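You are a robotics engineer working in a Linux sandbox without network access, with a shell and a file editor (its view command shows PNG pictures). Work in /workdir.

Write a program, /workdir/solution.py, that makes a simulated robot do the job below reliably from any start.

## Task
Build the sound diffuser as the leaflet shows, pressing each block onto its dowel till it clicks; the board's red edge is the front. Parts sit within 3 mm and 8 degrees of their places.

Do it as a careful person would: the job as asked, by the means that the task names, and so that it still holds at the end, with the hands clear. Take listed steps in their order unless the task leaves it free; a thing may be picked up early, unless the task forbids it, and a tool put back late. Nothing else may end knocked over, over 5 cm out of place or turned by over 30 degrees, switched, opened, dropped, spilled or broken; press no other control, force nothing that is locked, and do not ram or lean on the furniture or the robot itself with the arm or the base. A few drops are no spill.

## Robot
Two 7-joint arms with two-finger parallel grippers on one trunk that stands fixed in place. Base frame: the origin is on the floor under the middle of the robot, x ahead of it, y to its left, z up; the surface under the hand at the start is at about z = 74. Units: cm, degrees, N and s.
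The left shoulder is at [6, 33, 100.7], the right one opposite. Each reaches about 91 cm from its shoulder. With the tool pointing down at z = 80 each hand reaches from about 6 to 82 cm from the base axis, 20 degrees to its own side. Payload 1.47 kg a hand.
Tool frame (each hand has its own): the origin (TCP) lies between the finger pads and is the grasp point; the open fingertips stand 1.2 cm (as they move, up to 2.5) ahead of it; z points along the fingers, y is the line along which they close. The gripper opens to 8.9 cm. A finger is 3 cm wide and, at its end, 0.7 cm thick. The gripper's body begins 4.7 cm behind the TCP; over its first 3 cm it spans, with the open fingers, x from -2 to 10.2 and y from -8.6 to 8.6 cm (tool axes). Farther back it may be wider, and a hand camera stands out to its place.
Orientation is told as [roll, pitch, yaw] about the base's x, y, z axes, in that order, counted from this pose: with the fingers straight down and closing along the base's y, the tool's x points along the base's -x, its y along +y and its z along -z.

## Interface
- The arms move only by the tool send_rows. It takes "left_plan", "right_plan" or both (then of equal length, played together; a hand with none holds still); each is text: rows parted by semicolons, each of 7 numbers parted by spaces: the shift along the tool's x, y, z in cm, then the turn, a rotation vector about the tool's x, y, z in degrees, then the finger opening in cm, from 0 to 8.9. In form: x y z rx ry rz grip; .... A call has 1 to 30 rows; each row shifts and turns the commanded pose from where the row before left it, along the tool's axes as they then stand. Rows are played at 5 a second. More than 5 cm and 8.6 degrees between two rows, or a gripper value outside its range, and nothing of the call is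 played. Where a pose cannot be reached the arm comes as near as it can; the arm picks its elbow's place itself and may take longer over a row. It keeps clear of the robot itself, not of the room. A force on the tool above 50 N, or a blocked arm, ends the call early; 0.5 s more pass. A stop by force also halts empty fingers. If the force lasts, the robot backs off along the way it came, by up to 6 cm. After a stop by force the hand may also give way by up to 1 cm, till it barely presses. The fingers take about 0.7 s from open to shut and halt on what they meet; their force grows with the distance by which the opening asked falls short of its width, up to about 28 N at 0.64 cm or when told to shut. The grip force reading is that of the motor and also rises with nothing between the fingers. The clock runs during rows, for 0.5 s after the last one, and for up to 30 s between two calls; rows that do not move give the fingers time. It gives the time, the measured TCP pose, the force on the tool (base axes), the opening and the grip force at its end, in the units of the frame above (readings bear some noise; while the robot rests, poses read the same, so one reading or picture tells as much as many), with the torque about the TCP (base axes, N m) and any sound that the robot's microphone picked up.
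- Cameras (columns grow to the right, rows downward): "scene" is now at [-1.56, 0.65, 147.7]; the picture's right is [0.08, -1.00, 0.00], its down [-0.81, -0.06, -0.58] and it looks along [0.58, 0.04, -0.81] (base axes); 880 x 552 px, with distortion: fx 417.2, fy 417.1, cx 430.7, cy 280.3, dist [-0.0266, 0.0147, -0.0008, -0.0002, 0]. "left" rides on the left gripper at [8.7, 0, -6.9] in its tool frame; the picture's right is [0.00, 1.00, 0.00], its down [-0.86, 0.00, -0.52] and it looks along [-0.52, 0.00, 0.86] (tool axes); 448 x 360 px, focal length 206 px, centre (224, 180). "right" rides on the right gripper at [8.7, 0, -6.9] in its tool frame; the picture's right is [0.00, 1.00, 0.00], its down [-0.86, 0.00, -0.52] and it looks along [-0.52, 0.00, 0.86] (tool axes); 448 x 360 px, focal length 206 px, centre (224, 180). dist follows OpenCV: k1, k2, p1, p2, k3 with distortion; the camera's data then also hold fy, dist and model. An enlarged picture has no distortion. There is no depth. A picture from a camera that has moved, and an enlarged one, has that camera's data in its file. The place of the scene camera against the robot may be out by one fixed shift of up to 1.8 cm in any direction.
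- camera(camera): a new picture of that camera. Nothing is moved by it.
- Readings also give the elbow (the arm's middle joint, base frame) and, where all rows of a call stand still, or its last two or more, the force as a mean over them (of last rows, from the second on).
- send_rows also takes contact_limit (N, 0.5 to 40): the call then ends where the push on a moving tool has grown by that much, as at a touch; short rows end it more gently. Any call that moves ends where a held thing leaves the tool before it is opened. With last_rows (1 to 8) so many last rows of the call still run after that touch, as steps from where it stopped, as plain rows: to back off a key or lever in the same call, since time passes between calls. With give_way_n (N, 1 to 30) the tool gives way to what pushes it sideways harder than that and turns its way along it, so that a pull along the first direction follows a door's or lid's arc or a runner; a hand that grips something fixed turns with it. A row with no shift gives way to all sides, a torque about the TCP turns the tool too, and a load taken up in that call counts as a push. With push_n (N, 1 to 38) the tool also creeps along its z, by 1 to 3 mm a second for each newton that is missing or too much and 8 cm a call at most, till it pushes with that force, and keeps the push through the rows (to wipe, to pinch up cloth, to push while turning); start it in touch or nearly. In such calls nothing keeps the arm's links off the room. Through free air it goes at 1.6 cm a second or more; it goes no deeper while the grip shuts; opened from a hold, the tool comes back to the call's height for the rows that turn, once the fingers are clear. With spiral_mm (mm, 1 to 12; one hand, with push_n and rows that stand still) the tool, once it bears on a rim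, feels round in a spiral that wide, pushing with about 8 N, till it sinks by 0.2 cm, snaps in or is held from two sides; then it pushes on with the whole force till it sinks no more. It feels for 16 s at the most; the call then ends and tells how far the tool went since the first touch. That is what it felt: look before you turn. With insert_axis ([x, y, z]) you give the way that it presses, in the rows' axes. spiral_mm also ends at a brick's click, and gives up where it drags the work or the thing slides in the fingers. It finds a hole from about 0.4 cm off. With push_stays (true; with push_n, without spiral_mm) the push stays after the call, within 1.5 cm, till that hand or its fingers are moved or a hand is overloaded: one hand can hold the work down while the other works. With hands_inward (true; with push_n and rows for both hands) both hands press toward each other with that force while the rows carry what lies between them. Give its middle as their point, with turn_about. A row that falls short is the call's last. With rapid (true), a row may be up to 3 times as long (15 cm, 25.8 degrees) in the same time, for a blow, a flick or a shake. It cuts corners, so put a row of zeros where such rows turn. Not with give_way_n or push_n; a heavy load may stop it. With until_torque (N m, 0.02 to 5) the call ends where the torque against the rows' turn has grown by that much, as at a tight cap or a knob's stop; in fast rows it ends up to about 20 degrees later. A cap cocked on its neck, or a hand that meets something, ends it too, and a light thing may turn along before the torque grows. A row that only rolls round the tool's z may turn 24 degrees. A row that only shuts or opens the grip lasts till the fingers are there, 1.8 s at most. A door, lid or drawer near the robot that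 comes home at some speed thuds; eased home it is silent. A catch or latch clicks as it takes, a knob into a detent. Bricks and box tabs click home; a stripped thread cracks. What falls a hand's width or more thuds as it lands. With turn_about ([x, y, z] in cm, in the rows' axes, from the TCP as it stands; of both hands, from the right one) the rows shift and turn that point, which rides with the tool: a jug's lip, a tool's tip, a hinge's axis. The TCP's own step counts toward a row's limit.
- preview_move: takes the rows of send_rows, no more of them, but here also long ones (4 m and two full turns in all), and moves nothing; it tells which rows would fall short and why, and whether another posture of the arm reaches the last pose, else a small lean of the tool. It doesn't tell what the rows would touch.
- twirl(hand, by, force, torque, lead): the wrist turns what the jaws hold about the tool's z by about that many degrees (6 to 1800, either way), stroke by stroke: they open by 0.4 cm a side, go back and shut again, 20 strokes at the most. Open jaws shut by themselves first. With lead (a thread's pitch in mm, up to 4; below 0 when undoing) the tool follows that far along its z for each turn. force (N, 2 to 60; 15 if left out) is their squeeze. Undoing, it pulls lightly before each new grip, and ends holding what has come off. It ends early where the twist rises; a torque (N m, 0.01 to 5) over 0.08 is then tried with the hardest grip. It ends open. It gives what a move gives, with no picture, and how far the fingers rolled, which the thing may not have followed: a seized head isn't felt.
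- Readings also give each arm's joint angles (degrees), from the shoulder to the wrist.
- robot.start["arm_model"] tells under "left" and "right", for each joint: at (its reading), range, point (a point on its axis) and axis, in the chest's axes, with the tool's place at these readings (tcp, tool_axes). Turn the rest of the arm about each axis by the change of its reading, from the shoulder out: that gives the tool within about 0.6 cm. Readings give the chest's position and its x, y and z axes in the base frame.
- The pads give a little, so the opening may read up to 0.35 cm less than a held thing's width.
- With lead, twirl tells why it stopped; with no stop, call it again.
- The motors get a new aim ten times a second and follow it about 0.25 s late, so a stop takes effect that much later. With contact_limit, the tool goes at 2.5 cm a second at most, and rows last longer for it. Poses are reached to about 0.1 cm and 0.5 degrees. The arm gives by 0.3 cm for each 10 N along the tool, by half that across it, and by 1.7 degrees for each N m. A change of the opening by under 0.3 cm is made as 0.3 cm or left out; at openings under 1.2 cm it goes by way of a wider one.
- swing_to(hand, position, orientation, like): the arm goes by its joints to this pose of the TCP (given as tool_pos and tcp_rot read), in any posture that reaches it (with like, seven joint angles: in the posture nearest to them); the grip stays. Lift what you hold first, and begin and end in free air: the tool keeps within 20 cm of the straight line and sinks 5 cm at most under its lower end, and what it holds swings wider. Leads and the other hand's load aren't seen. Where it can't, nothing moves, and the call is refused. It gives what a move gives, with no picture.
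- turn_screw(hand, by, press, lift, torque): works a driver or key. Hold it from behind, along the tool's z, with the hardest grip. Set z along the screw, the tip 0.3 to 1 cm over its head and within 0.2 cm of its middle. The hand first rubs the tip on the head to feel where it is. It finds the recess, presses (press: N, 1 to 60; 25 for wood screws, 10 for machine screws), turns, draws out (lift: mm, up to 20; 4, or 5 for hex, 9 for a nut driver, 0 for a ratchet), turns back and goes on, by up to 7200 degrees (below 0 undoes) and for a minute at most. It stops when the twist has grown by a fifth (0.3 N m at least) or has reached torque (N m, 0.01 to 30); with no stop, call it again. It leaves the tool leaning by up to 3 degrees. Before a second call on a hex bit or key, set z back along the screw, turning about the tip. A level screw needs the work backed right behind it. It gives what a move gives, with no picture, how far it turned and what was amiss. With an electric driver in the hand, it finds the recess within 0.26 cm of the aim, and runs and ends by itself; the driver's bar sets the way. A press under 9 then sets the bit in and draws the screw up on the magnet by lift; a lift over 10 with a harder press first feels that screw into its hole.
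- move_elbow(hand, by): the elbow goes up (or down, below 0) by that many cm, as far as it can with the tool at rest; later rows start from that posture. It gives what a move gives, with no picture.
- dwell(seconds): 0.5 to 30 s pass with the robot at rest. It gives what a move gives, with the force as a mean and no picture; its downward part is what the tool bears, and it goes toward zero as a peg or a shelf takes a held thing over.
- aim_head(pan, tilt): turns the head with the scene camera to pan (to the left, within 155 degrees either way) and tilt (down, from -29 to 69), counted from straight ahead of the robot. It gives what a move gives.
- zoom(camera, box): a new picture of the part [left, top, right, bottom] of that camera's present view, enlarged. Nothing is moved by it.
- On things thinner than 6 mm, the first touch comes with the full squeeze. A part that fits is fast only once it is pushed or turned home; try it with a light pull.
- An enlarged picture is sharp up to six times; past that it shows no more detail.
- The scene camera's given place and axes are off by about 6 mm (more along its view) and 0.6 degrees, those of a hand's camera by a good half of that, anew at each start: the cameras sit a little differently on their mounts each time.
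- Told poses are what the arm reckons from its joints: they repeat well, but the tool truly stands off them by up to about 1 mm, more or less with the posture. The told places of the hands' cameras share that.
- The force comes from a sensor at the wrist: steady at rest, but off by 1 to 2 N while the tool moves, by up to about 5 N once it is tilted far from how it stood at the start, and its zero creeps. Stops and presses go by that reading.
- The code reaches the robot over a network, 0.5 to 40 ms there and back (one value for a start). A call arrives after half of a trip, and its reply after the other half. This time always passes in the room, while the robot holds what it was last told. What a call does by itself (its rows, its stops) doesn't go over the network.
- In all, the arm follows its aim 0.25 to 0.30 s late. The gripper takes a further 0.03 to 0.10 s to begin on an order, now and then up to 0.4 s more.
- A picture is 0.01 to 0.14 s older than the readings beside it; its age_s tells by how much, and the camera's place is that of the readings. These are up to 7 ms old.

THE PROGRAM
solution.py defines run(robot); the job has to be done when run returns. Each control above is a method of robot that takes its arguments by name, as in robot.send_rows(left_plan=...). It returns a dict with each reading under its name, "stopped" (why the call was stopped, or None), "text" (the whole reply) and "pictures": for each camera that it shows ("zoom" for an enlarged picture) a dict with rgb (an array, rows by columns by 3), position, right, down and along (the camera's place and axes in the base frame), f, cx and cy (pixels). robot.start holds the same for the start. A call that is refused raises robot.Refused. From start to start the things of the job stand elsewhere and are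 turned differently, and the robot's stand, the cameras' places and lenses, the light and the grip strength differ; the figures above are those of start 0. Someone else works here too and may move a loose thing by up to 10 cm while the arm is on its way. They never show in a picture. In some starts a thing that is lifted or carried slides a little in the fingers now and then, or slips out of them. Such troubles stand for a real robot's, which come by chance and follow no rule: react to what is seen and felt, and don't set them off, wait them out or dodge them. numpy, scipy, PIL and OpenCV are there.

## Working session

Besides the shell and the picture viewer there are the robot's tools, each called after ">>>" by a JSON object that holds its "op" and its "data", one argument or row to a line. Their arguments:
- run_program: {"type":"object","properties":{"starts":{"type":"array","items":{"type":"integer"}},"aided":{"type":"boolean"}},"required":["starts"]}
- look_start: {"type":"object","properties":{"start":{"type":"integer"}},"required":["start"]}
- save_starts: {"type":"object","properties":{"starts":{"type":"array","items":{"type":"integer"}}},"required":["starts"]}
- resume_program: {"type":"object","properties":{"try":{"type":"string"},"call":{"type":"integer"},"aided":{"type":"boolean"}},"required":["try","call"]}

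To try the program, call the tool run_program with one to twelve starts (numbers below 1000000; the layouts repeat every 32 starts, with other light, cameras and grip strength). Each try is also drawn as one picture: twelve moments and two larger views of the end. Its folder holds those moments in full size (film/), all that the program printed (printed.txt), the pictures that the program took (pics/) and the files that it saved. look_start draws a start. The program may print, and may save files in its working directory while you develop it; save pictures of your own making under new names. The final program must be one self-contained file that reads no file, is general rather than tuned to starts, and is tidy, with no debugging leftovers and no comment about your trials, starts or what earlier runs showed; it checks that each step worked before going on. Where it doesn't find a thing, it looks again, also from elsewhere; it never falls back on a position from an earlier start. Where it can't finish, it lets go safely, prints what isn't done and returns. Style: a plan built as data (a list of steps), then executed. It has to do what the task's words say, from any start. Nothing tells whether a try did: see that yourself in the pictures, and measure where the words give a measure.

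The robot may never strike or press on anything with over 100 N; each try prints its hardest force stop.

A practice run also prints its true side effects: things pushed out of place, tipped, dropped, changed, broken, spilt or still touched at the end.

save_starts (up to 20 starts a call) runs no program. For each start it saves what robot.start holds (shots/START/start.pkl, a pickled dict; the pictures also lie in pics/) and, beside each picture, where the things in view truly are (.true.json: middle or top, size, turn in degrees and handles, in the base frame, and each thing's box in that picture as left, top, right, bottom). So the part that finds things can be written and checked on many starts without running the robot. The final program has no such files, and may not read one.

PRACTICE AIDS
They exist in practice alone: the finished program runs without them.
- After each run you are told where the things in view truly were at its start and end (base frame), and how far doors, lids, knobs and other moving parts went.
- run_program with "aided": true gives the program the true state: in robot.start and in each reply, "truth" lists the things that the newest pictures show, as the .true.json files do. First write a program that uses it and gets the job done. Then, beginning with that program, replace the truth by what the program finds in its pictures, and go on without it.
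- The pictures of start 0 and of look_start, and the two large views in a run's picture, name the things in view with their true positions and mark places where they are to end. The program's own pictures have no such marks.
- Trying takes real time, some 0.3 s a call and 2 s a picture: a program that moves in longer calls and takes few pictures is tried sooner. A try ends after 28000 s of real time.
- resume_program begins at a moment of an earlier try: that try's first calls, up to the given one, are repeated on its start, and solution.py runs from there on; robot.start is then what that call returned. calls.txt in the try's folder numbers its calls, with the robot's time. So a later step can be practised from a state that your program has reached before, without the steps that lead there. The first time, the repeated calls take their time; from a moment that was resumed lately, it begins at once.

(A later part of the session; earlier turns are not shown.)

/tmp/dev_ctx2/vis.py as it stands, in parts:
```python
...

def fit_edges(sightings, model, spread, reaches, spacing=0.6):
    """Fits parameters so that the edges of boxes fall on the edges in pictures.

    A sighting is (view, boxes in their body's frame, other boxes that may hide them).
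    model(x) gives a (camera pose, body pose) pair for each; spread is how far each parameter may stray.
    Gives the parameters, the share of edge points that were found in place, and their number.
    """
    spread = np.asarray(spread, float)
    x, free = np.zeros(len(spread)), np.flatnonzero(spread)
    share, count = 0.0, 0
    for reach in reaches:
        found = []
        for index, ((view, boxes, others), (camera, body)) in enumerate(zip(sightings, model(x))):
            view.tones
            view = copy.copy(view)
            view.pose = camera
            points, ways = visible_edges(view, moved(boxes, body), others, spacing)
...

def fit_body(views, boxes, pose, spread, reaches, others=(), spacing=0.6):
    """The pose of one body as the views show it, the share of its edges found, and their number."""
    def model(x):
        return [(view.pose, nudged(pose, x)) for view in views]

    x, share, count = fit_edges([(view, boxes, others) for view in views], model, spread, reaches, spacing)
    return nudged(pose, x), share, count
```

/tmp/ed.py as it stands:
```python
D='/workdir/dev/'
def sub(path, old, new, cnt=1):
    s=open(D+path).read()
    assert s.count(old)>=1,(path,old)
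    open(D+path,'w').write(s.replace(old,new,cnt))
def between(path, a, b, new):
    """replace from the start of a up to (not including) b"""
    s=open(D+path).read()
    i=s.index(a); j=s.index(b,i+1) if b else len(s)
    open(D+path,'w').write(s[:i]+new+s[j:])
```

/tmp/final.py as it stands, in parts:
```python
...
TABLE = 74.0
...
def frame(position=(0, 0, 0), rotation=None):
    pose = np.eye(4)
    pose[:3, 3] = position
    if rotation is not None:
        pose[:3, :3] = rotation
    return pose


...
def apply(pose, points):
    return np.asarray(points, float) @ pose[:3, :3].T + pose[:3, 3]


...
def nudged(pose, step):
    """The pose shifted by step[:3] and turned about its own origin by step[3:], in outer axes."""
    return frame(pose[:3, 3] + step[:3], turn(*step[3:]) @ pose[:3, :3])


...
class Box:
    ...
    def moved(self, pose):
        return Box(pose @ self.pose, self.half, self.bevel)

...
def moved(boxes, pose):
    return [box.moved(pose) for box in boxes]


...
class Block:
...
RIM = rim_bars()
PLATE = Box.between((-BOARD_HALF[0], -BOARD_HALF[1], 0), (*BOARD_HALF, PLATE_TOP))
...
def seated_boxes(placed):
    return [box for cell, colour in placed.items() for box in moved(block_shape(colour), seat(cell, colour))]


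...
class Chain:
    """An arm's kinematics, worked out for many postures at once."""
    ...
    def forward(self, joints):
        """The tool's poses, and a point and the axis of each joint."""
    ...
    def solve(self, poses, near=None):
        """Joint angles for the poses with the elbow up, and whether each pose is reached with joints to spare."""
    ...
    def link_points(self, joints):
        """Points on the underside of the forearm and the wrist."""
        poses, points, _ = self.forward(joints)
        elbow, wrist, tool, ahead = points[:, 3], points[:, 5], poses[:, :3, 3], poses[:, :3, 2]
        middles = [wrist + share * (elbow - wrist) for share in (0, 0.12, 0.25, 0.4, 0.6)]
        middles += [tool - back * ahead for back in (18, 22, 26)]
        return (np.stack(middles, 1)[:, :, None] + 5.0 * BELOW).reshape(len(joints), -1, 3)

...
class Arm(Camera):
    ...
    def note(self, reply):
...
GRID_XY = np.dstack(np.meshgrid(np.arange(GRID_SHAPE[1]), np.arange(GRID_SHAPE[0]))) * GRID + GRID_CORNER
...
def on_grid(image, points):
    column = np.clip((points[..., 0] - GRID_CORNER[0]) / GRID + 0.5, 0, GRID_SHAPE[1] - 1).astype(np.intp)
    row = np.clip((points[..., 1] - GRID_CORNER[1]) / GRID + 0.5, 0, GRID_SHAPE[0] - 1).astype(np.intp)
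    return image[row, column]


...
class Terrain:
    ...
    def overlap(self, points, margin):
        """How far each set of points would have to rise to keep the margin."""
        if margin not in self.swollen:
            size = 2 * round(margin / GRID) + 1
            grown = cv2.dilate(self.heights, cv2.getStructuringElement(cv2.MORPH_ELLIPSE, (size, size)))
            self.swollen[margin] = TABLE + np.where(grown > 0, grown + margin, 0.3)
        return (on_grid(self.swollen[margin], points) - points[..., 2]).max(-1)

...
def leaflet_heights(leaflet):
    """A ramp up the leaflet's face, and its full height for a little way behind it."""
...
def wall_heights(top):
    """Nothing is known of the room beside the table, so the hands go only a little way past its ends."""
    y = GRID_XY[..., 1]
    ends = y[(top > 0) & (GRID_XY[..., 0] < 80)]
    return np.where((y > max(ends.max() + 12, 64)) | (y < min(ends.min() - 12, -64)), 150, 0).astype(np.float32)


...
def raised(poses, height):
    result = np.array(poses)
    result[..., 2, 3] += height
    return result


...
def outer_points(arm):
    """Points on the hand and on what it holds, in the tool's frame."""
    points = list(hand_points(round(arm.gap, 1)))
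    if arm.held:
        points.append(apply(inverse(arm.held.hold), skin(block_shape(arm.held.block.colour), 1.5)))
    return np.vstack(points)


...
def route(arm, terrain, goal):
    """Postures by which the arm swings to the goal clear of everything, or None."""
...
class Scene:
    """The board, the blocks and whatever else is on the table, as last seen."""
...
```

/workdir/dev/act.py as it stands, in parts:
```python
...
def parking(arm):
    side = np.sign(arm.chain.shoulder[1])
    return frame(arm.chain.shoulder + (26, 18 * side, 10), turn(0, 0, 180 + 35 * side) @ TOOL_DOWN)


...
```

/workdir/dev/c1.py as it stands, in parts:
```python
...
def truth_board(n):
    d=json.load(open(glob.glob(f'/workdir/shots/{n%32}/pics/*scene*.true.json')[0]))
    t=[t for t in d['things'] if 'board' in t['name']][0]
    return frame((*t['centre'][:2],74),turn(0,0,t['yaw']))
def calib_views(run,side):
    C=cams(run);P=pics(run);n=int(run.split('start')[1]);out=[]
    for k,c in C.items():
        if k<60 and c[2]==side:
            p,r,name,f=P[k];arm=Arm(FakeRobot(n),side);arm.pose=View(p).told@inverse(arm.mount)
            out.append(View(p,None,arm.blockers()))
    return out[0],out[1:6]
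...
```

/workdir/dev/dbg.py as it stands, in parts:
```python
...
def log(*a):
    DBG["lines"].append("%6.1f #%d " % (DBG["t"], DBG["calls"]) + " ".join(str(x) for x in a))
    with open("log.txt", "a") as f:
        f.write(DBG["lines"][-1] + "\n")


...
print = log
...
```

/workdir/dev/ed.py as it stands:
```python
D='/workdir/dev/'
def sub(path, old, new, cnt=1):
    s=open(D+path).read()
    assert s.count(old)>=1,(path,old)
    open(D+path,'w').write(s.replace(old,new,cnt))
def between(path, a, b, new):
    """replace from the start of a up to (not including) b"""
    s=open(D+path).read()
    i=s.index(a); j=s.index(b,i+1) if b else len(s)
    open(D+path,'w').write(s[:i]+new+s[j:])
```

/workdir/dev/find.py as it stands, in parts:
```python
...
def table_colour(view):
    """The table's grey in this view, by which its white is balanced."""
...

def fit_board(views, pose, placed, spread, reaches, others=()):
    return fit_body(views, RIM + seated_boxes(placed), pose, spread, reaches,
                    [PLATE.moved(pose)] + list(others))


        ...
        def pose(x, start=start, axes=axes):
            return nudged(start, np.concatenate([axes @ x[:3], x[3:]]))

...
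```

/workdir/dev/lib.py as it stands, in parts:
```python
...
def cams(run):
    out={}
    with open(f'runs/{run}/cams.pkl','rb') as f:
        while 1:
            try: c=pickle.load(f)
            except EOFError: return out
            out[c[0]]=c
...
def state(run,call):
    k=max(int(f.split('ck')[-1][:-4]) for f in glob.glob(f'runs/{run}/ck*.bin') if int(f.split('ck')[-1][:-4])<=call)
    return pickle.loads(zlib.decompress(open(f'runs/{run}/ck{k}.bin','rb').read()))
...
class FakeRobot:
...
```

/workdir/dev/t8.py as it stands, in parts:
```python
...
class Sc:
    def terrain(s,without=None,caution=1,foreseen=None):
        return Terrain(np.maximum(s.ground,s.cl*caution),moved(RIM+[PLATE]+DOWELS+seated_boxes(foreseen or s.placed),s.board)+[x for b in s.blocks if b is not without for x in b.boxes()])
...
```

```bash
cd /workdir; python - <<'EOF'
exec(open('dev/ed.py').read())
sub('vis.py','def fit_edges(sightings, model, spread, reaches, spacing=0.6):','def fit_edges(sightings, model, spread, reaches, spacing=0.6, start=0.0):')
sub('vis.py','x, free = np.zeros(len(spread)), np.flatnonzero(spread)','x, free = np.zeros(len(spread)) + start, np.flatnonzero(spread)')
between('vis.py','def fit_body(',None,'''def fit_widely(sightings, model, spread, reaches, tries):
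    """The best of fits from scattered starts, since parallel edges can be taken for each other."""
    chance, best = np.random.default_rng(0), fit_edges(sightings, model, spread, reaches)
    for k in range(1, tries):
        start = best[0] * (k % 2) + chance.normal(0, spread) * 0.6
        best = max(best, fit_edges(sightings, model, spread, reaches, start=start), key=lambda fit: fit[1])
    return best


def fit_body(views, boxes, pose, spread, reaches, others=(), tries=1):
    """The pose of one body as the views show it, the share of its edges found, and their number."""
    def model(x):
        return [(view.pose, nudged(pose, x)) for view in views]

    x, share, count = fit_widely([(view, boxes, others) for view in views], model, spread, reaches, tries)
    return nudged(pose, x), share, count


''')
sub('find.py','''def fit_board(views, pose, placed, spread, reaches, others=()):
    return fit_body(views, RIM + seated_boxes(placed), pose, spread, reaches,
                    [PLATE.moved(pose)] + list(others))''','''def fit_board(views, pose, placed, spread, reaches, others=(), tries=1):
    return fit_body(views, RIM + seated_boxes(placed), pose, spread, reaches, [PLATE.moved(pose), *others], tries)''')
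EOF
cat > dev/c2.py <<'EOF'
exec(open('dev/c1.py').read().split("if __name__")[0])
part=int(sys.argv[1]);rng=np.random.default_rng(1)
for run in sorted(glob.glob('runs/017*'))[part::2]:
    run=run[5:];n=int(run.split('start')[1]);T=truth_board(n)
    for side in('left','right'):
        w,views=calib_views(run,side);grey=table_colour(w)
        print(n,side[0],end=' ');t=time.time()
        for rep in range(3):
            start=nudged(T,np.r_[rng.normal(0,0.7,2),0,0,0,rng.normal(0,1.5)])
            def model(x): return [(v.told@nudged(frame(),x[:6]),nudged(start,x[6:])) for v in views]
            x,s,c=fit_widely([(v,RIM,[PLATE.moved(start)]) for v in views],model,(0.4,0.4,0.8,0.4,0.4,0.4,1.2,1.2,0.15,0.1,0.1,2),(1.2,0.9,0.6,0.4,0.25,0.15,0.12),16)
            print(x[:3],nudged(start,x[6:])[:3,3]-T[:3,3],'%.2f |'%s,end=' ')
        print(' %.1f'%((time.time()-t)/3))
EOF
export OMP_NUM_THREADS=1 OPENBLAS_NUM_THREADS=1; python dev/c2.py 0 >v/a.txt & python dev/c2.py 1 >v/b.txt; wait; cat v/a.txt v/b.txt
```

```text
1 l [-0.25  0.01  0.28] [ 0.02  0.06 -0.07] 0.83 | [-0.25  0.01  0.28] [ 0.02  0.06 -0.06] 0.83 | [-0.25  0.01  0.28] [ 0.02  0.06 -0.07] 0.83 |  3.3
1 r [ 0.1   0.24 -0.31] [-0.15  0.02 -0.04] 0.83 | [ 0.11  0.27 -0.28] [-0.15 -0.02 -0.02] 0.81 | [ 0.05  0.26 -0.4 ] [-0.1   0.03 -0.03] 0.82 |  3.5
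16 l [-0.16 -0.37  0.66] [-0.2   0.06 -0.13] 0.89 | [-0.16 -0.36  0.67] [-0.19  0.06 -0.13] 0.88 | [-0.16 -0.37  0.66] [-0.2   0.06 -0.13] 0.89 |  3.4
16 r [ 0.14 -0.17  0.68] [-0.01  0.04 -0.02] 0.90 | [ 0.15 -0.18  0.7 ] [ 0.    0.04 -0.03] 0.88 | [ 0.15 -0.18  0.7 ] [ 0.    0.04 -0.03] 0.88 |  3.4
20 l [ 0.33  0.31 -0.21] [-0.05  0.12 -0.03] 0.83 | [ 0.33  0.29 -0.21] [-0.05  0.12 -0.03] 0.83 | [ 0.33  0.31 -0.21] [-0.05  0.12 -0.03] 0.83 |  3.4
20 r [ 0.18 -0.13  0.85] [ 0.05 -0.04  0.02] 0.83 | [ 0.12 -0.17  0.82] [ 0.08 -0.05  0.02] 0.84 | [ 0.17 -0.13  0.85] [ 0.05 -0.04  0.02] 0.83 |  3.4
25 l [-0.14  0.    0.48] [0.13 0.07 0.01] 0.88 | [-0.12  0.02  0.49] [0.13 0.08 0.02] 0.88 | [-0.12  0.02  0.49] [0.13 0.08 0.02] 0.88 |  3.3
25 r [ 0.07  0.1  -0.22] [-0.1   0.1  -0.01] 0.86 | [ 0.07  0.1  -0.22] [-0.1   0.1  -0.01] 0.86 | [ 0.07  0.1  -0.22] [-0.1   0.1  -0.01] 0.86 |  3.3
29 l [-0.14 -0.19  0.18] [-0.03  0.04 -0.06] 0.83 | [-0.16 -0.24  0.24] [-0.01  0.03 -0.1 ] 0.82 | [-0.17 -0.23  0.23] [-0.02  0.03 -0.09] 0.82 |  3.4
29 r [ 0.04 -0.04 -0.21] [-0.11 -0.02 -0.17] 0.82 | [-0.01 -0.04 -0.21] [-0.1  0.  -0.2] 0.80 | [-0.01 -0.04 -0.21] [-0.1  0.  -0.2] 0.80 |  3.5
31 l [ 0.01 -0.22  0.25] [ 0.04  0.06 -0.01] 0.86 | [ 0.02 -0.22  0.25] [ 0.04  0.06 -0.01] 0.87 | [ 0.01 -0.22  0.25] [ 0.04  0.06 -0.01] 0.87 |  3.7
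31 r [-0.1  -0.02  0.33] [0.12 0.08 0.22] 0.84 | [-0.1  -0.04  0.32] [0.12 0.08 0.22] 0.82 | [-0.09 -0.04  0.32] [0.12 0.08 0.22] 0.83 |  3.7
11 l [ 0.07 -0.03  0.24] [0.18 0.02 0.04] 0.81 | [ 0.09 -0.05  0.25] [0.17 0.01 0.03] 0.80 | [ 0.19 -0.1   0.28] [0.17 0.01 0.  ] 0.79 |  3.4
11 r [-0.02 -0.04 -0.28] [-0.02 -0.05  0.  ] 0.88 | [-0.02 -0.04 -0.28] [-0.02 -0.05 -0.  ] 0.89 | [-0.02 -0.04 -0.27] [-0.01 -0.05 -0.  ] 0.89 |  3.1
2 l [-0.01  0.4   0.47] [-0.11 -0.1  -0.12] 0.82 | [-0.01  0.37  0.61] [-0.06 -0.15 -0.19] 0.81 | [-0.01  0.37  0.61] [-0.06 -0.15 -0.19] 0.81 |  3.0
2 r [ 0.4  -0.01  0.57] [-0.03  0.13 -0.07] 0.90 | [ 0.4  -0.01  0.57] [-0.03  0.13 -0.07] 0.90 | [ 0.4  -0.01  0.57] [-0.03  0.13 -0.07] 0.90 |  3.2
21 l [-0.12  0.2   0.93] [-0.07 -0.03 -0.07] 0.84 | [-0.12  0.2   0.94] [-0.07 -0.03 -0.07] 0.84 | [-0.12  0.2   0.93] [-0.07 -0.03 -0.07] 0.84 |  3.2
21 r [ 0.16 -0.23  0.39] [ 0.   -0.21 -0.09] 0.71 | [ 0.25 -0.2   0.27] [ 0.04 -0.16 -0.06] 0.71 | [ 0.24 -0.29  0.36] [ 0.   -0.16 -0.12] 0.69 |  3.4
26 l [ 0.35  0.24 -0.  ] [-0.07  0.06 -0.14] 0.86 | [ 0.35  0.24 -0.01] [-0.07  0.06 -0.14] 0.86 | [ 0.35  0.24 -0.01] [-0.07  0.06 -0.14] 0.86 |  3.2
26 r [ 0.31  0.05 -0.24] [-0.04  0.09 -0.14] 0.88 | [ 0.31  0.05 -0.24] [-0.04  0.09 -0.14] 0.88 | [ 0.31  0.05 -0.24] [-0.04  0.09 -0.14] 0.88 |  3.1
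3 l [ 0.06  0.31 -0.  ] [-0.04  0.08 -0.13] 0.90 | [ 0.06  0.31 -0.  ] [-0.04  0.08 -0.13] 0.90 | [ 0.06  0.32 -0.  ] [-0.04  0.08 -0.13] 0.90 |  3.2
3 r [ 0.01 -0.25 -0.2 ] [ 0.01  0.19 -0.06] 0.88 | [ 0.01 -0.25 -0.2 ] [ 0.01  0.19 -0.07] 0.88 | [ 0.01 -0.26 -0.19] [ 0.01  0.18 -0.06] 0.88 |  3.6
6 l [0.01 0.28 0.29] [-0.07 -0.19  0.03] 0.82 | [0.01 0.28 0.29] [-0.06 -0.19  0.03] 0.82 | [0.01 0.28 0.29] [-0.06 -0.19  0.03] 0.82 |  3.6
6 r [-0.14 -0.04  0.81] [ 0.11 -0.09 -0.04] 0.79 | [-0.14 -0.04  0.81] [ 0.11 -0.09 -0.04] 0.79 | [-0.14 -0.05  0.81] [ 0.11 -0.08 -0.04] 0.79 |  3.7
```

```bash
cd /workdir; python - <<'EOF'
import re,glob,numpy as np
np.set_printoptions(precision=2,suppress=True,linewidth=170)
for f in sorted(glob.glob('runs/017_*/log.txt')):
    T=[];S=[]
    for l in open(f):
        if 'track board' in l: T.append([float(x) for x in re.findall(r'-?\d+\.?\d*',l.split('share')[1])])
        if 'sight board' in l: S.append([float(x) for x in re.findall(r'-?\d+\.?\d*',l.split('share')[1])])
    T=np.array(T);S=np.array(S);d=np.hypot(S[:,2],S[:,3])
    print(f[9:-8],'track share',np.percentile(T[:,0],[0,50]),'moved',np.percentile(T[:,1],[50,90,100]),(T[:,1]>0.4).sum(),'| sight share',np.percentile(S[:,0],[0,10,50]),'n',np.percentile(S[:,1],[0,50]),'moved',np.percentile(d,[50,90,100]),'z',np.percentile(S[:,4],[0,100]))
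EOF
```

```text
start1 track share [0.73 0.82] moved [0.1  0.18 0.38] 0 | sight share [0.67 0.71 0.74] n [184. 350.] moved [0.04 0.17 0.36] z [-0.1   0.06]
start11 track share [0.72 0.82] moved [0.1  0.28 0.38] 0 | sight share [0.6  0.63 0.69] n [126. 279.] moved [0.06 0.23 0.38] z [-0.11  0.08]
start16 track share [0.73 0.82] moved [0.08 0.36 0.43] 2 | sight share [0.6  0.68 0.74] n [125. 343.] moved [0.05 0.28 0.36] z [-0.05  0.09]
start2 track share [0.72 0.82] moved [0.19 0.48 0.57] 5 | sight share [0.58 0.61 0.73] n [171. 329.] moved [0.07 0.34 0.52] z [-0.25  0.06]
start20 track share [0.76 0.83] moved [0.53 0.75 0.83] 8 | sight share [0.22 0.34 0.64] n [ 65. 152.] moved [0.41 0.67 0.72] z [-0.09  0.23]
start21 track share [0.79 0.81] moved [0.14 0.25 0.36] 0 | sight share [0.69 0.7  0.74] n [134. 216.] moved [0.04 0.21 0.25] z [-0.06  0.04]
start25 track share [0.77 0.83] moved [0.15 0.33 0.42] 1 | sight share [0.63 0.65 0.72] n [161.  364.5] moved [0.08 0.27 0.37] z [-0.09  0.1 ]
start26 track share [0.81 0.86] moved [0.18 0.28 0.37] 0 | sight share [0.6  0.72 0.79] n [123. 359.] moved [0.05 0.2  0.26] z [-0.08  0.1 ]
start29 track share [0.67 0.73] moved [0.1  0.18 0.26] 0 | sight share [0.66 0.71 0.78] n [124.  350.5] moved [0.06 0.24 0.27] z [-0.13  0.09]
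start3 track share [0.82 0.85] moved [0.2  0.34 0.34] 0 | sight share [0.7  0.72 0.78] n [184. 264.] moved [0.06 0.13 0.18] z [-0.2   0.08]
start31 track share [0.74 0.85] moved [0.21 0.36 0.76] 2 | sight share [0.57 0.63 0.7 ] n [144. 327.] moved [0.05 0.23 0.35] z [-0.13  0.19]
start6 track share [0.95 0.96] moved [0.06 0.09 0.23] 0 | sight share [0.1  0.14 0.47] n [ 6. 80.] moved [ 0.14  9.8  13.45] z [-0.02  0.01]
```

```bash
cd /workdir; for n in 3 21 11; do echo == $n; grep -n "Trouble\|Not done\|refused" runs/017_start$n/log.txt | cut -c1-250 | head -24; done; grep -B8 -m1 "no free way" runs/017_start3/log.txt | cut -c1-200;  grep -B8 -m1 "no free way" runs/017_start21/log.txt | cut -c1-200
```

```text
== 3
61: 122.0 #129 Trouble with 'press a cream block on in column 4, row 3 from the front': the fingers missed the cream block.
186: 471.4 #403    refused 3 it found no way there; nothing moved from [-11.3  22.9   4.2 123.1  59.6  14.8  94.3] to [-40.82  22.42  11.4  138.   -37.32 -40.96   9.74] [ 62.19 -40.61  80.53] [ 61.38 -49.    90.5 ] turn 164
190: 484.2 #413 Trouble with 'press a orange block on in column 2, row 2 from the front': the right arm has no free way.
191: 485.8 #414 Trouble with 'press a orange block on in column 2, row 2 from the front': the right arm has no free way.
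192: 487.2 #415 Trouble with 'press a orange block on in column 2, row 2 from the front': the right arm has no free way.
193: 488.6 #416 Trouble with 'press a orange block on in column 2, row 2 from the front': the right arm has no free way.
194: 490.9 #417 Trouble with 'press a orange block on in column 2, row 2 from the front': the right arm has no free way.
195: 492.3 #418 Trouble with 'press a orange block on in column 2, row 2 from the front': the right arm has no free way.
196: 494.5 #419 Trouble with 'press a orange block on in column 2, row 2 from the front': the right arm has no free way.
198: 495.3 #420 Trouble with 'let go and take the hands clear': the right arm has no free way.
199: 496.1 #421 Trouble with 'let go and take the hands clear': the right arm has no free way.
200: 496.9 #422 Trouble with 'let go and take the hands clear': the right arm has no free way.
201: 497.7 #423 Trouble with 'let go and take the hands clear': the right arm has no free way.
202: 497.7 #423 Not done: press a orange block on in column 2, row 2 from the front.
203: 497.7 #423 Not done: press a orange block on in column 4, row 1 from the front.
204: 497.7 #423 Not done: press a teal block on in column 1, row 4 from the front.
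205: 497.7 #423 Not done: press a teal block on in column 5, row 4 from the front.
206: 497.7 #423 Not done: press a teal block on in column 3, row 2 from the front.
207: 497.7 #423 Not done: press a teal block on in column 2, row 1 from the front.
208: 497.7 #423 Not done: press a teal block on in column 5, row 1 from the front.
209: 497.7 #423 Not done: press a blue block on in column 3, row 4 from the front.
210: 497.7 #423 Not done: press a blue block on in column 2, row 3 from the front.
211: 497.7 #423 Not done: press a blue block on in column 5, row 3 from the front.
212: 497.7 #423 Not done: press a blue block on in column 1, row 2 from the front.
== 21
106: 225.6 #223 Trouble with 'press a cream block on in column 4, row 3 from the front': the board or the block in the fingers has shifted too far.
159: 362.0 #336    refused 3 it found no way there; nothing moved from [ 81.2  26.1   1.8 116.1 -86.7  74.5 140.7] to [ 81.8   46.81  -1.09 101.63 -89.12  71.92 147.18] [33.93 16.13 90.32] [36.   20.   79.26] turn 0
160: 362.0 #337    refused 2 it found no way there; nothing moved from [ 81.2  26.1   1.8 116.1 -86.7  74.5 140.7] to [ 81.5   36.45   0.35 108.87 -87.91  73.21 143.94] [33.93 16.13 90.32] [35.   18.45 85.04] turn 0
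161: 362.0 #338    refused 1 it found no way there; nothing moved from [ 81.2  26.1   1.8 116.1 -86.7  74.5 140.7] to [ 81.35  31.28   1.08 112.48 -87.31  73.86 142.32] [33.93 16.13 90.32] [34.47 17.4  87.76] turn 0
162: 362.0 #339    refused 0 it found no way there; nothing moved from [ 81.2  26.1   1.8 116.1 -86.7  74.5 140.7] to [ 81.27  28.69   1.44 114.29 -87.    74.18 141.51] [33.93 16.13 90.32] [34.21 16.81 89.07] turn 0
163: 363.8 #341    refused 0 it found no way there; nothing moved from [106.3  31.6 -27.4 114.7 -77.8  62.5 140.2] to [ 81.35  31.28   1.08 112.48 -87.31  73.86 142.32] [34.24 16.76 89.02] [34.47 17.4  87.76] turn 0
164: 365.4 #343    refused 1 it found no way there; nothing moved from [117.8  39.3 -42.1 113.5 -70.2  53.7 138.8] to [ 81.5   36.45   0.35 108.87 -87.91  73.21 143.94] [34.51 17.35 87.7 ] [35.   18.45 85.04] turn 0
165: 365.4 #344    refused 0 it found no way there; nothing moved from [117.8  39.3 -42.1 113.5 -70.2  53.7 138.8] to [ 99.65  37.88 -20.87 111.18 -79.06  63.46 141.37] [34.51 17.35 87.7 ] [34.87 17.06 84.35] turn 3
166: 367.4 #346    refused 0 it found no way there; nothing moved from [115.6  43.6 -40.  112.2 -69.3  52.6 138.7] to [ 81.5   36.45   0.35 108.87 -87.91  73.21 143.94] [34.87 17.01 84.33] [35.   18.45 85.04] turn 3
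167: 368.9 #348    refused 2 it found no way there; nothing moved from [124.4  51.4 -52.1 110.8 -58.8  44.3 135.7] to [ 81.8   46.81  -1.09 101.63 -89.12  71.92 147.18] [35.03 18.39 85.01] [36.   20.   79.26] turn 0
168: 371.0 #350    refused 1 it found no way there; nothing moved from [102.1  48.7 -25.4 106.3 -74.9  58.9 141.8] to [ 81.8   46.81  -1.09 101.63 -89.12  71.92 147.18] [35.84 17.09 78.52] [36.   20.   79.26] turn 6
169: 372.1 #352    refused 0 it found no way there; nothing moved from [ 91.2  47.7 -12.3 103.8 -82.3  66.  144.2] to [ 81.8   46.81  -1.09 101.63 -89.12  71.92 147.18] [35.77 18.19 77.97] [36.   20.   79.26] turn 5
173: 380.5 #360 Trouble with 'press a orange block on in column 1, row 3 from the front': the right arm has no free way.
174: 381.4 #361 Trouble with 'press a orange block on in column 1, row 3 from the front': the right arm has no free way.
175: 382.2 #362 Trouble with 'press a orange block on in column 1, row 3 from the front': the right arm has no free way.
176: 383.0 #363 Trouble with 'press a orange block on in column 1, row 3 from the front': the right arm has no free way.
177: 383.8 #364 Trouble with 'press a orange block on in column 1, row 3 from the front': the right arm has no free way.
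178: 384.6 #365 Trouble with 'press a orange block on in column 1, row 3 from the front': the right arm has no free way.
179: 385.5 #366 Trouble with 'press a orange block on in column 1, row 3 from the front': the right arm has no free way.
181: 386.3 #367 Trouble with 'let go and take the hands clear': the right arm has no free way.
182: 387.1 #368 Trouble with 'let go and take the hands clear': the right arm has no free way.
183: 387.9 #369 Trouble with 'let go and take the hands clear': the right arm has no free way.
184: 388.8 #370 Trouble with 'let go and take the hands clear': the right arm has no free way.
185: 388.8 #370 Not done: press a orange block on in column 1, row 3 from the front.
== 11
74: 147.0 #146 Trouble with 'press a cream block on in column 2, row 4 from the front': the cream block does not go onto its dowel.
78: 155.5 #154 Trouble aside something is in the way on the table
119: 258.7 #232 Trouble with 'press a cream block on in column 2, row 4 from the front': the cream block does not go onto its dowel.
123: 267.2 #240 Trouble aside something is in the way on the table
131: 299.0 #259 Trouble with 'press a cream block on in column 2, row 4 from the front': the fingers missed the cream block.
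293: 718.2 #599 Trouble with 'press a orange block on in column 2, row 2 from the front': the left arm did not arrive (stopped (left hand): the held thing left the tool; the commanded pose is now the measured one).
357: 897.8 #739    refused 3 it found no way there; nothing moved from [  1.7   5.3   1.1 142.6 -44.2  45.7 -47.6] to [-53.35  -3.38  -1.52 152.05 -41.52 -33.28  23.37] [43.66 39.72 80.6 ] [45.09 65.69 98.75] turn 136
358: 899.6 #741    refused 2 it found no way there; nothing moved from [-12.6   1.  -13.4 147.3 -42.1   6.3 -12.7] to [-53.35  -3.38  -1.52 152.05 -41.52 -33.28  23.37] [49.4  50.59 85.13] [45.09 65.69 98.75] turn 67
405:1044.2 #850    refused 3 it found no way there; nothing moved from [-34.3  39.1   2.2 139.  -17.4 -57.7  -0.7] to [ -21.93    0.51    2.92  132.21  -40.8    30.14 -106.34] [56.96 56.2  80.34] [53.35 53.38 92.11] turn 149
431:1120.3 #910    refused 3 it found no way there; nothing moved from [ -3.8  24.4  -2.7 119.3 -55.3  23.3 -87.1] to [-21.31  16.57   1.96 144.01 -25.21 -41.78   8.83] [62.68 41.92 80.61] [61.38 42.5  91.75] turn 145
458:1201.1 #971    refused 3 it found no way there; nothing moved from [ -24.5   39.3   -3.1   98.   -37.8   20.3 -117.3] to [-27.46  18.04  -0.29 141.69   2.96 -39.75  -1.08] [66.14 65.29 80.55] [57.09 61.19 91.75] turn 162
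463:1218.7 #985 Trouble with 'press a teal block on in column 2, row 1 from the front': the teal block is not where it was.
553:1500.8 #1197 Trouble with 'press a blue block on in column 2, row 3 from the front': the board or the block in the fingers has shifted too far.
606:1684.3 #1334 Trouble with 'press a blue block on in column 1, row 2 from the front': the blue block is not where it was.
615:1705.4 #1348 Trouble with 'press a blue block on in column 1, row 2 from the front': no blue block can be brought to its dowel.
620:1714.3 #1355 Trouble with 'press a blue block on in column 1, row 2 from the front': no blue block can be brought to its dowel.
624:1714.3 #1358 Trouble with 'press a blue block on in column 1, row 2 from the front': no blue block can be brought to its dowel.
628:1714.3 #1361 Trouble with 'press a blue block on in column 1, row 2 from the front': no blue block can be brought to its dowel.
632:1714.3 #1364 Trouble with 'press a blue block on in column 1, row 2 from the front': no blue block can be brought to its dowel.
636:1714.3 #1367 Trouble with 'press a blue block on in column 1, row 2 from the front': no blue block can be brought to its dowel.
638:1714.3 #1367 Not done: press a blue block on in column 1, row 2 from the front.
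639:1714.3 #1367 Not done: take the hands clear and compare the work with the leaflet.
 457.0 #394   survey {'c': 0, 'o': 2, 't': 5, 'b': 5} missing []
 457.0 #394 MOVE right orange stand from [ 62.76 -40.13  76.  ] to [ 63.  -49.   76.5] tilt -30/60 cost 2.5 open 5.7 cert 1.0
 462.3 #397   sight block share 1.00 n 40 moved [-0.07 -0.29 -0.04] 1.0
 462.3 #397    hole orange end 1 contrast 0.6 w 3
 471.4 #403    refused 3 it found no way there; nothing moved from [-11.3  22.9   4.2 123.1  59.6  14.8  94.3] to [-40.82  22.42  11.4  138.   -37.32 -40.96   9.74] [ 62.19 -40.61  80.53] [ 61.38 -49.
 476.7 #407   sight hold share 0.97 n 56 moved [-0.1  -0.1   0.19] [-0.04  0.06 -0.06] paint 0.87
 481.2 #410   set down at [ 0.03  0.02 -0.15] F [ 0.3 -0.2  0.3]
 483.3 #412 MOVE right orange insert from [ 63.  -49.   76.5] to [65.41  9.16 78.12] tilt -12/-12 cost 2.9 open 5.7 cert 4.0
 484.2 #413 Trouble with 'press a orange block on in column 2, row 2 from the front': the right arm has no free way.
 365.4 #344    refused 0 it found no way there; nothing moved from [117.8  39.3 -42.1 113.5 -70.2  53.7 138.8] to [ 99.65  37.88 -20.87 111.18 -79.06  63.46 141.37] [34.51 17.35 87.7 ] [34.87 17.06 84
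 367.4 #346    refused 0 it found no way there; nothing moved from [115.6  43.6 -40.  112.2 -69.3  52.6 138.7] to [ 81.5   36.45   0.35 108.87 -87.91  73.21 143.94] [34.87 17.01 84.33] [35.   18.45 85
 368.9 #348    refused 2 it found no way there; nothing moved from [124.4  51.4 -52.1 110.8 -58.8  44.3 135.7] to [ 81.8   46.81  -1.09 101.63 -89.12  71.92 147.18] [35.03 18.39 85.01] [36.   20.   79
 371.0 #350    refused 1 it found no way there; nothing moved from [102.1  48.7 -25.4 106.3 -74.9  58.9 141.8] to [ 81.8   46.81  -1.09 101.63 -89.12  71.92 147.18] [35.84 17.09 78.52] [36.   20.   79
 372.1 #352    refused 0 it found no way there; nothing moved from [ 91.2  47.7 -12.3 103.8 -82.3  66.  144.2] to [ 81.8   46.81  -1.09 101.63 -89.12  71.92 147.18] [35.77 18.19 77.97] [36.   20.   79
 374.2 #354   sight hold share 1.00 n 76 moved [-0.09  0.02  0.24] [-0.03 -0.    0.06] paint 0.96
 377.6 #357   set down at [ 0.06 -0.02  0.38] F [ 0.9 -0.2  1.2]
 379.5 #359 MOVE right orange insert from [37.5 20.  76.5] to [54.96  3.8  78.24] tilt 0/-0 cost 1.5 open 5.7 cert 5.0
 380.5 #360 Trouble with 'press a orange block on in column 1, row 3 from the front': the right arm has no free way.
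```

```bash
cd /workdir; cat >> dev/lib.py <<'EOF'
def load_scene(run,call):
    s=Scene(FakeRobot(int(run.split('start')[1])));d=state(run,call)
    s.board, s.leaflet, s.pattern, s.placed, s.top = d["board"], Box(*d["leaflet"]), d["pattern"], d["placed"], d["top"].astype(np.float32)
    s.blocks = [Block(*b) for b in d["blocks"]];s.clutter = d["clutter"].astype(np.float32)
    s.fixtures = np.maximum(leaflet_heights(s.leaflet), wall_heights(s.top))
    for c, (fix, grey) in zip([s.head] + s.arms, d["cams"]): c.fix, c.grey = fix, grey
    return s
EOF
cat > dev/r1.py <<'EOF'
exec(open('dev/lib.py').read())
import re
for f in sorted(glob.glob('runs/01[3-7]*/log.txt')):
    n=int(f.split('start')[1].split('/')[0]);R=FakeRobot(n);side='right'
    for l in open(f):
        if 'MOVE' in l: side=l.split('MOVE ')[1].split()[0]
        if 'refused' in l and 'turn' in l:
            a=[np.array(x.split(),float) for x in re.findall(r'\[([^\]]*)\]',l)];t=float(l.split('turn')[1])
            if t>100: continue
            for sd in('left','right'):
                ch=Chain(R.start,sd);p,pts,_=ch.forward(np.array(a[:2]))
                if np.linalg.norm(p[0,:3,3]-a[2])<1.5: print(n,sd[0],l.split()[1],'turn',t,'goal tcp',p[1,:3,3],'wrist',pts[1,5],'elbow',pts[1,3],'from wrist',pts[0,5],'j',a[1])
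EOF
python dev/r1.py; grep -h "did not arrive (None)" runs/017*/log.txt | cut -c1-150; tail -32 runs/017_start3/calls.txt | head -14 | cut -c1-260
```

```text
1 l #594 turn 58.0 goal tcp [55.37 44.01 98.75] wrist [ 30.64  47.56 105.27] elbow [  9.36  34.99 130.21] from wrist [ 38.86  39.03 105.13] j [-30.29  -2.65  -0.28 150.65 -50.16 -35.    28.  ]
11 l #741 turn 67.0 goal tcp [45.09 65.69 98.75] wrist [ 22.04  55.87 105.04] elbow [  7.96  35.92 130.27] from wrist [ 33.26  46.31 104.86] j [-53.35  -3.38  -1.52 152.05 -41.52 -33.28  23.37]
16 r #415 turn 61.0 goal tcp [ 52.38 -41.5  105.49] wrist [ 28.73 -47.6  113.91] elbow [ -0.7  -36.47 129.48] from wrist [ 46.42 -33.15 116.04] j [  4.76 -22.13 -33.53 148.45 -78.55 -16.43  53.45]
16 l #831 turn 53.0 goal tcp [59.88 24.5  98.75] wrist [ 34.98  21.67 104.98] elbow [ 11.82  30.7  129.78] from wrist [ 50.04  24.31 105.9 ] j [ 22.42   2.    -1.04 145.7   37.24 -31.37 -21.88]
2 r #1106 turn 87.0 goal tcp [ 59.39 -24.23  84.41] wrist [ 38.27 -30.77  97.74] elbow [ 19.34 -32.45 127.27] from wrist [ 40.41 -28.84 110.6 ] j [  1.34  16.49   2.67 143.54 -17.4  -22.33 -63.02]
21 r #336 turn 0.0 goal tcp [36.   20.   79.26] wrist [13.81 15.88 91.81] elbow [  9.66  -8.3  116.94] from wrist [ 11.61  11.38 102.41] j [ 81.8   46.81  -1.09 101.63 -89.12  71.92 147.18]
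21 r #337 turn 0.0 goal tcp [35.01 18.45 85.04] wrist [12.77 14.02 97.4 ] elbow [  9.17 -11.59 121.16] from wrist [ 11.61  11.38 102.41] j [ 81.5   36.45   0.35 108.87 -87.91  73.21 143.94]
21 r #338 turn 0.0 goal tcp [34.47 17.4  87.76] wrist [12.2  12.79 99.98] elbow [  8.87 -13.49 123.03] from wrist [ 11.61  11.38 102.41] j [ 81.35  31.28   1.08 112.48 -87.31  73.86 142.32]
21 r #339 turn 0.0 goal tcp [34.21 16.81 89.07] wrist [ 11.91  12.11 101.22] elbow [  8.71 -14.51 123.9 ] from wrist [ 11.61  11.38 102.41] j [ 81.27  28.69   1.44 114.29 -87.    74.18 141.51]
21 r #341 turn 0.0 goal tcp [34.47 17.4  87.76] wrist [12.2  12.79 99.98] elbow [  8.87 -13.49 123.03] from wrist [ 11.84  11.95 101.05] j [ 81.35  31.28   1.08 112.48 -87.31  73.86 142.32]
21 r #343 turn 0.0 goal tcp [35.01 18.45 85.04] wrist [12.77 14.02 97.4 ] elbow [  9.17 -11.59 121.16] from wrist [12.2  12.38 99.63] j [ 81.5   36.45   0.35 108.87 -87.91  73.21 143.94]
21 r #344 turn 3.0 goal tcp [34.87 17.06 84.35] wrist [12.61 13.1  96.83] elbow [  4.18 -11.12 120.83] from wrist [12.2  12.38 99.63] j [ 99.65  37.88 -20.87 111.18 -79.06  63.46 141.37]
21 r #346 turn 3.0 goal tcp [35.01 18.45 85.04] wrist [12.77 14.02 97.4 ] elbow [  9.17 -11.59 121.16] from wrist [12.55 12.69 96.68] j [ 81.5   36.45   0.35 108.87 -87.91  73.21 143.94]
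21 r #348 turn 0.0 goal tcp [36.   20.   79.26] wrist [13.81 15.88 91.81] elbow [  9.66  -8.3  116.94] from wrist [12.62 13.23 96.71] j [ 81.8   46.81  -1.09 101.63 -89.12  71.92 147.18]
21 r #350 turn 6.0 goal tcp [36.   20.   79.26] wrist [13.81 15.88 91.81] elbow [  9.66  -8.3  116.94] from wrist [13.59 14.06 91.26] j [ 81.8   46.81  -1.09 101.63 -89.12  71.92 147.18]
21 r #352 turn 5.0 goal tcp [36.   20.   79.26] wrist [13.81 15.88 91.81] elbow [  9.66  -8.3  116.94] from wrist [13.59 14.92 90.83] j [ 81.8   46.81  -1.09 101.63 -89.12  71.92 147.18]
25 l #677 turn 89.0 goal tcp [48.16 38.72 98.96] wrist [ 27.98  35.41 114.73] elbow [ -4.02  31.81 128.71] from wrist [ 28.8   35.11 102.46] j [  -6.61  -30.      0.26  156.2   -56.22   19.8  -108.16]
25 l #737 turn 65.0 goal tcp [53.82 26.33 86.17] wrist [ 35.74  25.41 104.58] elbow [ 12.09  31.48 129.81] from wrist [ 40.75  28.57 103.7 ] j [ 12.07   1.99   2.24 146.69  45.91   0.27  21.98]
25 l #740 turn 65.0 goal tcp [55.38 26.   98.74] wrist [ 30.42  23.44 104.88] elbow [  7.91  32.09 130.4 ] from wrist [ 35.78  25.41 104.62] j [ 18.54  -6.12   2.78 155.48  35.42 -32.57 -19.65]
25 r #901 turn 99.0 goal tcp [ 52.59 -51.19 100.  ] wrist [ 32.72 -35.99 106.38] elbow [  7.33 -32.86 130.45] from wrist [ 42.73 -52.8  105.17] j [-10.81  -7.68   4.34 153.66  42.07 -30.52 -25.08]
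25 r #903 turn 50.0 goal tcp [ 52.59 -51.19 100.  ] wrist [ 32.72 -35.99 106.38] elbow [  7.33 -32.86 130.45] from wrist [ 38.87 -43.46 106.52] j [-10.81  -7.68   4.34 153.66  42.07 -30.52 -25.08]
25 r #968 turn 88.0 goal tcp [ 50.31 -15.39  87.64] wrist [ 31.36 -16.27 105.16] elbow [ 10.62 -29.98 129.96] from wrist [ 37.96 -31.19 103.17] j [ 30.29   0.53   3.15 147.15  65.63  -7.32  18.15]
25 r #971 turn 83.0 goal tcp [ 42.1    1.18 100.  ] wrist [ 18.73  -7.36 106.9 ] elbow [  7.02 -30.72 130.37] from wrist [ 31.21 -16.59 105.  ] j [ 61.19  -5.34   2.39 150.01  57.97 -34.25 -34.31]
29 r #438 turn 61.0 goal tcp [36.2  14.75 97.26] wrist [ 13.66  20.94 108.25] elbow [  9.03 -11.45 121.01] from wrist [ 45.58   2.78 111.93] j [ 82.13  36.8   -0.3   87.26 -64.94  98.75 128.9 ]
29 r #440 turn 32.0 goal tcp [36.2  14.75 97.26] wrist [ 13.66  20.94 108.25] elbow [  9.03 -11.45 121.01] from wrist [ 31.46  14.51 110.18] j [ 82.13  36.8   -0.3   87.26 -64.94  98.75 128.9 ]
29 r #442 turn 17.0 goal tcp [36.2  14.75 97.26] wrist [ 13.66  20.94 108.25] elbow [  9.03 -11.45 121.01] from wrist [ 22.95  18.48 109.25] j [ 82.13  36.8   -0.3   87.26 -64.94  98.75 128.9 ]
29 r #444 turn 8.0 goal tcp [36.2  14.75 97.26] wrist [ 13.66  20.94 108.25] elbow [  9.03 -11.45 121.01] from wrist [ 18.41  19.81 108.72] j [ 82.13  36.8   -0.3   87.26 -64.94  98.75 128.9 ]
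29 r #472 turn 0.0 goal tcp [36.1  11.81 79.5 ] wrist [17.79 16.92 96.99] elbow [ 11.35  -9.9  118.71] from wrist [ 16.44  16.09 113.76] j [ 77.11  42.6   -0.51  98.37 -58.21  76.41 141.56]
29 r #473 turn 0.0 goal tcp [36.32 12.6  88.58] wrist [ 17.26  17.18 105.4 ] elbow [ 10.62 -12.93 122.2 ] from wrist [ 16.44  16.09 113.76] j [ 76.96  33.6    0.5   97.73 -57.01  82.36 133.78]
29 r #474 turn 0.0 goal tcp [36.24 12.41 93.06] wrist [ 16.89  16.81 109.6 ] elbow [ 10.21 -14.63 123.75] from wrist [ 16.44  16.09 113.76] j [ 76.88  29.1    1.    97.42 -56.4   85.33 129.89]
29 r #475 turn 0.0 goal tcp [36.15 12.18 95.28] wrist [ 16.67  16.49 111.68] elbow [  9.99 -15.52 124.47] from wrist [ 16.44  16.09 113.76] j [ 76.84  26.85   1.25  97.26 -56.1   86.81 127.94]
31 l #305 turn 84.0 goal tcp [ 40.7  -13.75  90.25] wrist [ 18.49 -20.24 101.72] elbow [ 11.38   9.78 118.5 ] from wrist [ 31.47 -18.43 103.69] j [ 76.95  43.14  -0.23  88.15 -67.64  92.11 133.9 ]
31 l #307 turn 44.0 goal tcp [ 40.7  -13.75  90.25] wrist [ 18.49 -20.24 101.72] elbow [ 11.38   9.78 118.5 ] from wrist [ 24.93 -19.76 102.72] j [ 76.95  43.14  -0.23  88.15 -67.64  92.11 133.9 ]
31 l #309 turn 22.0 goal tcp [ 40.7  -13.75  90.25] wrist [ 18.49 -20.24 101.72] elbow [ 11.38   9.78 118.5 ] from wrist [ 21.66 -20.   102.06] j [ 76.95  43.14  -0.23  88.15 -67.64  92.11 133.9 ]
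31 l #311 turn 11.0 goal tcp [ 40.7  -13.75  90.25] wrist [ 18.49 -20.24 101.72] elbow [ 11.38   9.78 118.5 ] from wrist [ 20.06 -20.05 101.93] j [ 76.95  43.14  -0.23  88.15 -67.64  92.11 133.9 ]
31 r #1129 turn 53.0 goal tcp [ 53.88 -22.   106.65] wrist [ 31.18 -14.88 116.68] elbow [  3.89 -32.23 130.39] from wrist [ 47.55 -14.63 119.54] j [ 18.82 -13.17  15.45 138.48  91.09 -26.87 -69.44]
 507.8 #445 Trouble with 'press a orange block on in column 2, row 2 from the front': the right arm did not arrive (None).
 542.8 #476 Trouble with 'press a orange block on in column 2, row 2 from the front': the right arm did not arrive (None).
391 457.0 s swing_to
392 457.0 s camera
393 457.1 s zoom
394 457.1 s zoom
395 458.7 s send_rows
396 462.3 s swing_to
397 462.3 s zoom
398 463.9 s send_rows
399 467.5 s send_rows
400 469.2 s send_rows
401 470.6 s send_rows
402 471.4 s send_rows
403 473.8 s swing_to
404 475.5 s swing_to
```

```bash
cd /workdir; cat > dev/r2.py <<'EOF'
exec(open('dev/lib.py').read())
for run,call in (('017_start3',407),('017_start21',354)):
    s=load_scene(run,call);C=cams(run);r=C[call][4];arm=s.arms[1];r['text']='';arm.note(r);arm.aim=arm.pose
    print(arm.pose[:3,3],arm.joints,'wrist',arm.chain.forward(arm.joints[None])[1][0,5])
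    T=s.terrain();lp=arm.chain.link_points(arm.joints[None])
    k=(on_grid(T.heights,lp[0])+TABLE-lp[0][:,2]).argmax()
    print('link overlap',T.overlap(lp,1.0),lp[0][k],'fixtures',on_grid(s.fixtures,lp[0][k]),'clutter',on_grid(s.clutter,lp[0][k]),'hand',T.overlap(apply(arm.pose,outer_points(arm)),1.0))
    y=GRID_XY[...,1];print('wall at',y[(s.fixtures>100)&(y<0)].max(),y[(s.fixtures>100)&(y>0)].min())
    for dz in (0,3,8,16):
        p=raised(arm.pose,dz);j,ok=arm.chain.solve(p[None],[arm.joints]);arm2=copy.copy(arm);arm2.pose=p;arm2.joints=j[0]
        print(dz,ok,j[0],T.overlap(arm.chain.link_points(j),1.0),route(arm2,T,parking(arm)) is not None)
EOF
python dev/r2.py
```

```text
Traceback (most recent call last):
  File "/workdir/dev/r2.py", line 3, in <module>
    s=load_scene(run,call);C=cams(run);r=C[call][4];arm=s.arms[1];r['text']='';arm.note(r);arm.aim=arm.pose
                                                                               ~~~~~~~~^^^
  File "<string>", line 163, in note
KeyError: 'right_tcp_rot'
```

```bash
cd /workdir; python - <<'EOF'
exec(open('dev/lib.py').read())
C=cams('017_start3');print(C[407][4].keys())
EOF
cat runs/017_start3/calls.txt | sed -n 405,420p; sed -i 's/r\[.text.\]=..;arm.note(r);arm.aim=arm.pose/arm.pose=View(pics(run)[call][0]).told@inverse(arm.mount);arm.aim=arm.pose;arm.gap=5.5;arm.joints=arm.chain.solve(arm.pose[None])[0][0]/' dev/r2.py; python dev/r2.py
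```

```text
dict_keys(['stopped', '2.06 times; it has an f, cx and cy of its own'])
405 476.7 s swing_to
406 476.7 s zoom
407 477.5 s send_rows
408 478.9 s send_rows
409 481.2 s send_rows
410 482.1 s send_rows
411 483.3 s send_rows
412 484.2 s send_rows
413 485.8 s send_rows
414 487.2 s send_rows
415 488.6 s send_rows
416 490.9 s send_rows
417 492.3 s send_rows
418 494.5 s send_rows
419 495.3 s send_rows
420 496.1 s send_rows
[ 61.35 -48.83  79.46] [-45.15  44.37  18.83 134.3  -25.08 -51.58 -12.12] wrist [ 36.22 -47.29  85.22]
link overlap [-5.92] [ 36.22 -47.29  80.22] fixtures 0.0 clutter 0.0 hand -2.782379069508295
wall at -68.5 85.75
0 [ True] [-36.49  43.1    9.1  133.4  -27.89 -53.98  -4.16] [-5.79] True
3 [ True] [-37.22  37.31   9.52 135.58 -29.26 -51.01  -1.51] [-8.77] True
8 [ True] [-39.07  27.93  10.55 137.84 -33.16 -45.33   4.42] [-13.79] True
16 [ True] [-44.3   14.7   13.33 136.85 -46.88 -35.61  21.06] [-22.21] False
[36.07 19.96 79.31] [ 81.72  46.72  -1.09 101.71 -89.15  71.91 147.22] wrist [13.88 15.85 91.86]
link overlap [-4.67] [18.68 19.97 78.97] fixtures 0.0 clutter 0.0 hand -2.995155626842248
wall at -68.75 83.0
0 [ True] [ 81.2   46.71  -0.45 101.71 -89.47  72.26 147.23] [-4.67] True
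3 [ True] [ 81.15  42.46  -0.38 103.63 -88.78  72.35 144.78] [-7.67] True
8 [ True] [ 81.07  35.79  -0.25 105.91 -87.47  72.57 140.19] [-12.67] True
16 [ True] [ 81.01  26.44  -0.07 107.21 -85.01  73.24 131.79] [-20.67] True
```

```bash
cd /workdir; cp solution.py v/solution_dev017.py; cat > solution.py <<'EOF'
def run(robot):
    r = robot.dwell(seconds=0.5)
    print({k: r[k] for k in r if k.startswith("right")})
EOF
```

```text
(no output)
```

>>> {"op": "resume_program", "data": {
  "try": "017_start3",
  "call": 412
}}

```text
start 3: the program ran to its end; ended at 482 s after 1 calls; force stops 0; side effects: none; picture: runs/018_start3/film.png
truly, at the start (base frame, cm): diffuser board middle [67.5, 5.0, 75.5], turned -90.0 degrees; cream diffuser block middle [56.4, 55.4, 75.2], turned 97.0 degrees; cream diffuser block middle [67.9, 24.8, 75.2], turned -90.0 degrees; cream diffuser block middle [64.4, 55.7, 75.2], turned 105.0 degrees; cream diffuser block middle [47.2, 45.8, 75.2], turned -71.0 degrees; cream diffuser block middle [45.3, 24.0, 75.2], turned -66.0 degrees; orange diffuser block middle [56.8, -19.5, 76.0], turned 145.0 degrees; orange diffuser block middle [51.7, -42.3, 76.0], turned -149.0 degrees; orange diffuser block middle [82.0, -22.3, 76.0], turned -119.0 degrees; orange diffuser block middle [62.7, -40.5, 76.0], turned -157.0 degrees; teal diffuser block middle [75.1, 28.3, 76.0], turned 58.0 degrees; teal diffuser block middle [53.9, 6.1, 76.0], turned 97.0 degrees; teal diffuser block middle [50.5, 14.7, 76.0], turned -173.0 degrees; teal diffuser block middle [69.6, 38.5, 76.0], turned -84.0 degrees; teal diffuser block middle [60.5, 46.0, 76.0], turned -82.0 degrees; blue diffuser block middle [67.4, -27.0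, 76.0], turned 52.0 degrees
truly, at the end (base frame, cm): diffuser board middle [67.3, 4.9, 75.5], turned -91.0 degrees; cream diffuser block middle [61.2, 13.3, 77.1], turned -91.0 degrees; cream diffuser block middle [61.1, 4.9, 77.1], turned 0.0 degrees; cream diffuser block middle [65.2, -3.4, 77.1], turned -1.0 degrees; cream diffuser block middle [69.4, 0.7, 77.1], turned -91.0 degrees; cream diffuser block middle [73.6, 9.0, 77.1], turned -1.0 degrees; orange diffuser block middle [71.9, 13.1, 78.6], turned -90.0 degrees; orange diffuser block middle [73.5, 0.6, 78.3], turned -90.0 degrees; orange diffuser block middle [82.0, -22.3, 76.0], turned -119.0 degrees; orange diffuser block middle [62.9, -49.2, 76.5], turned -180.0 degrees; teal diffuser block middle [75.1, 28.3, 76.0], turned 58.0 degrees; teal diffuser block middle [53.9, 6.1, 76.0], turned 97.0 degrees; teal diffuser block middle [50.5, 14.7, 76.0], turned -173.0 degrees; teal diffuser block middle [69.6, 38.5, 76.0], turned -84.0 degrees; teal diffuser block middle [60.5, 46.0, 76.0], turned -82.0 degrees; blue diffuser block middle [67.4, -27.0, 76.0], turned 52.0 degrees
{'right_tool_pos': [61.34, -49.06, 83.39], 'right_tcp_rot': [0.1, 60.1, -179.7], 'right_force': [0.3, 0.0, -0.1], 'right_mean force': [0.21, 0.02, -0.12], 'right_ft_torque': [-0.01, 0.01, -0.02], 'right_finger_gap': 5.51, 'right_gripper_force': 0.1, 'right_joint angles': [-46.9, 36.6, 19.9, 136.8, -27.2, -47.2, -7.7], 'right_elbow': [22.0, -47.39, 121.29]}
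```

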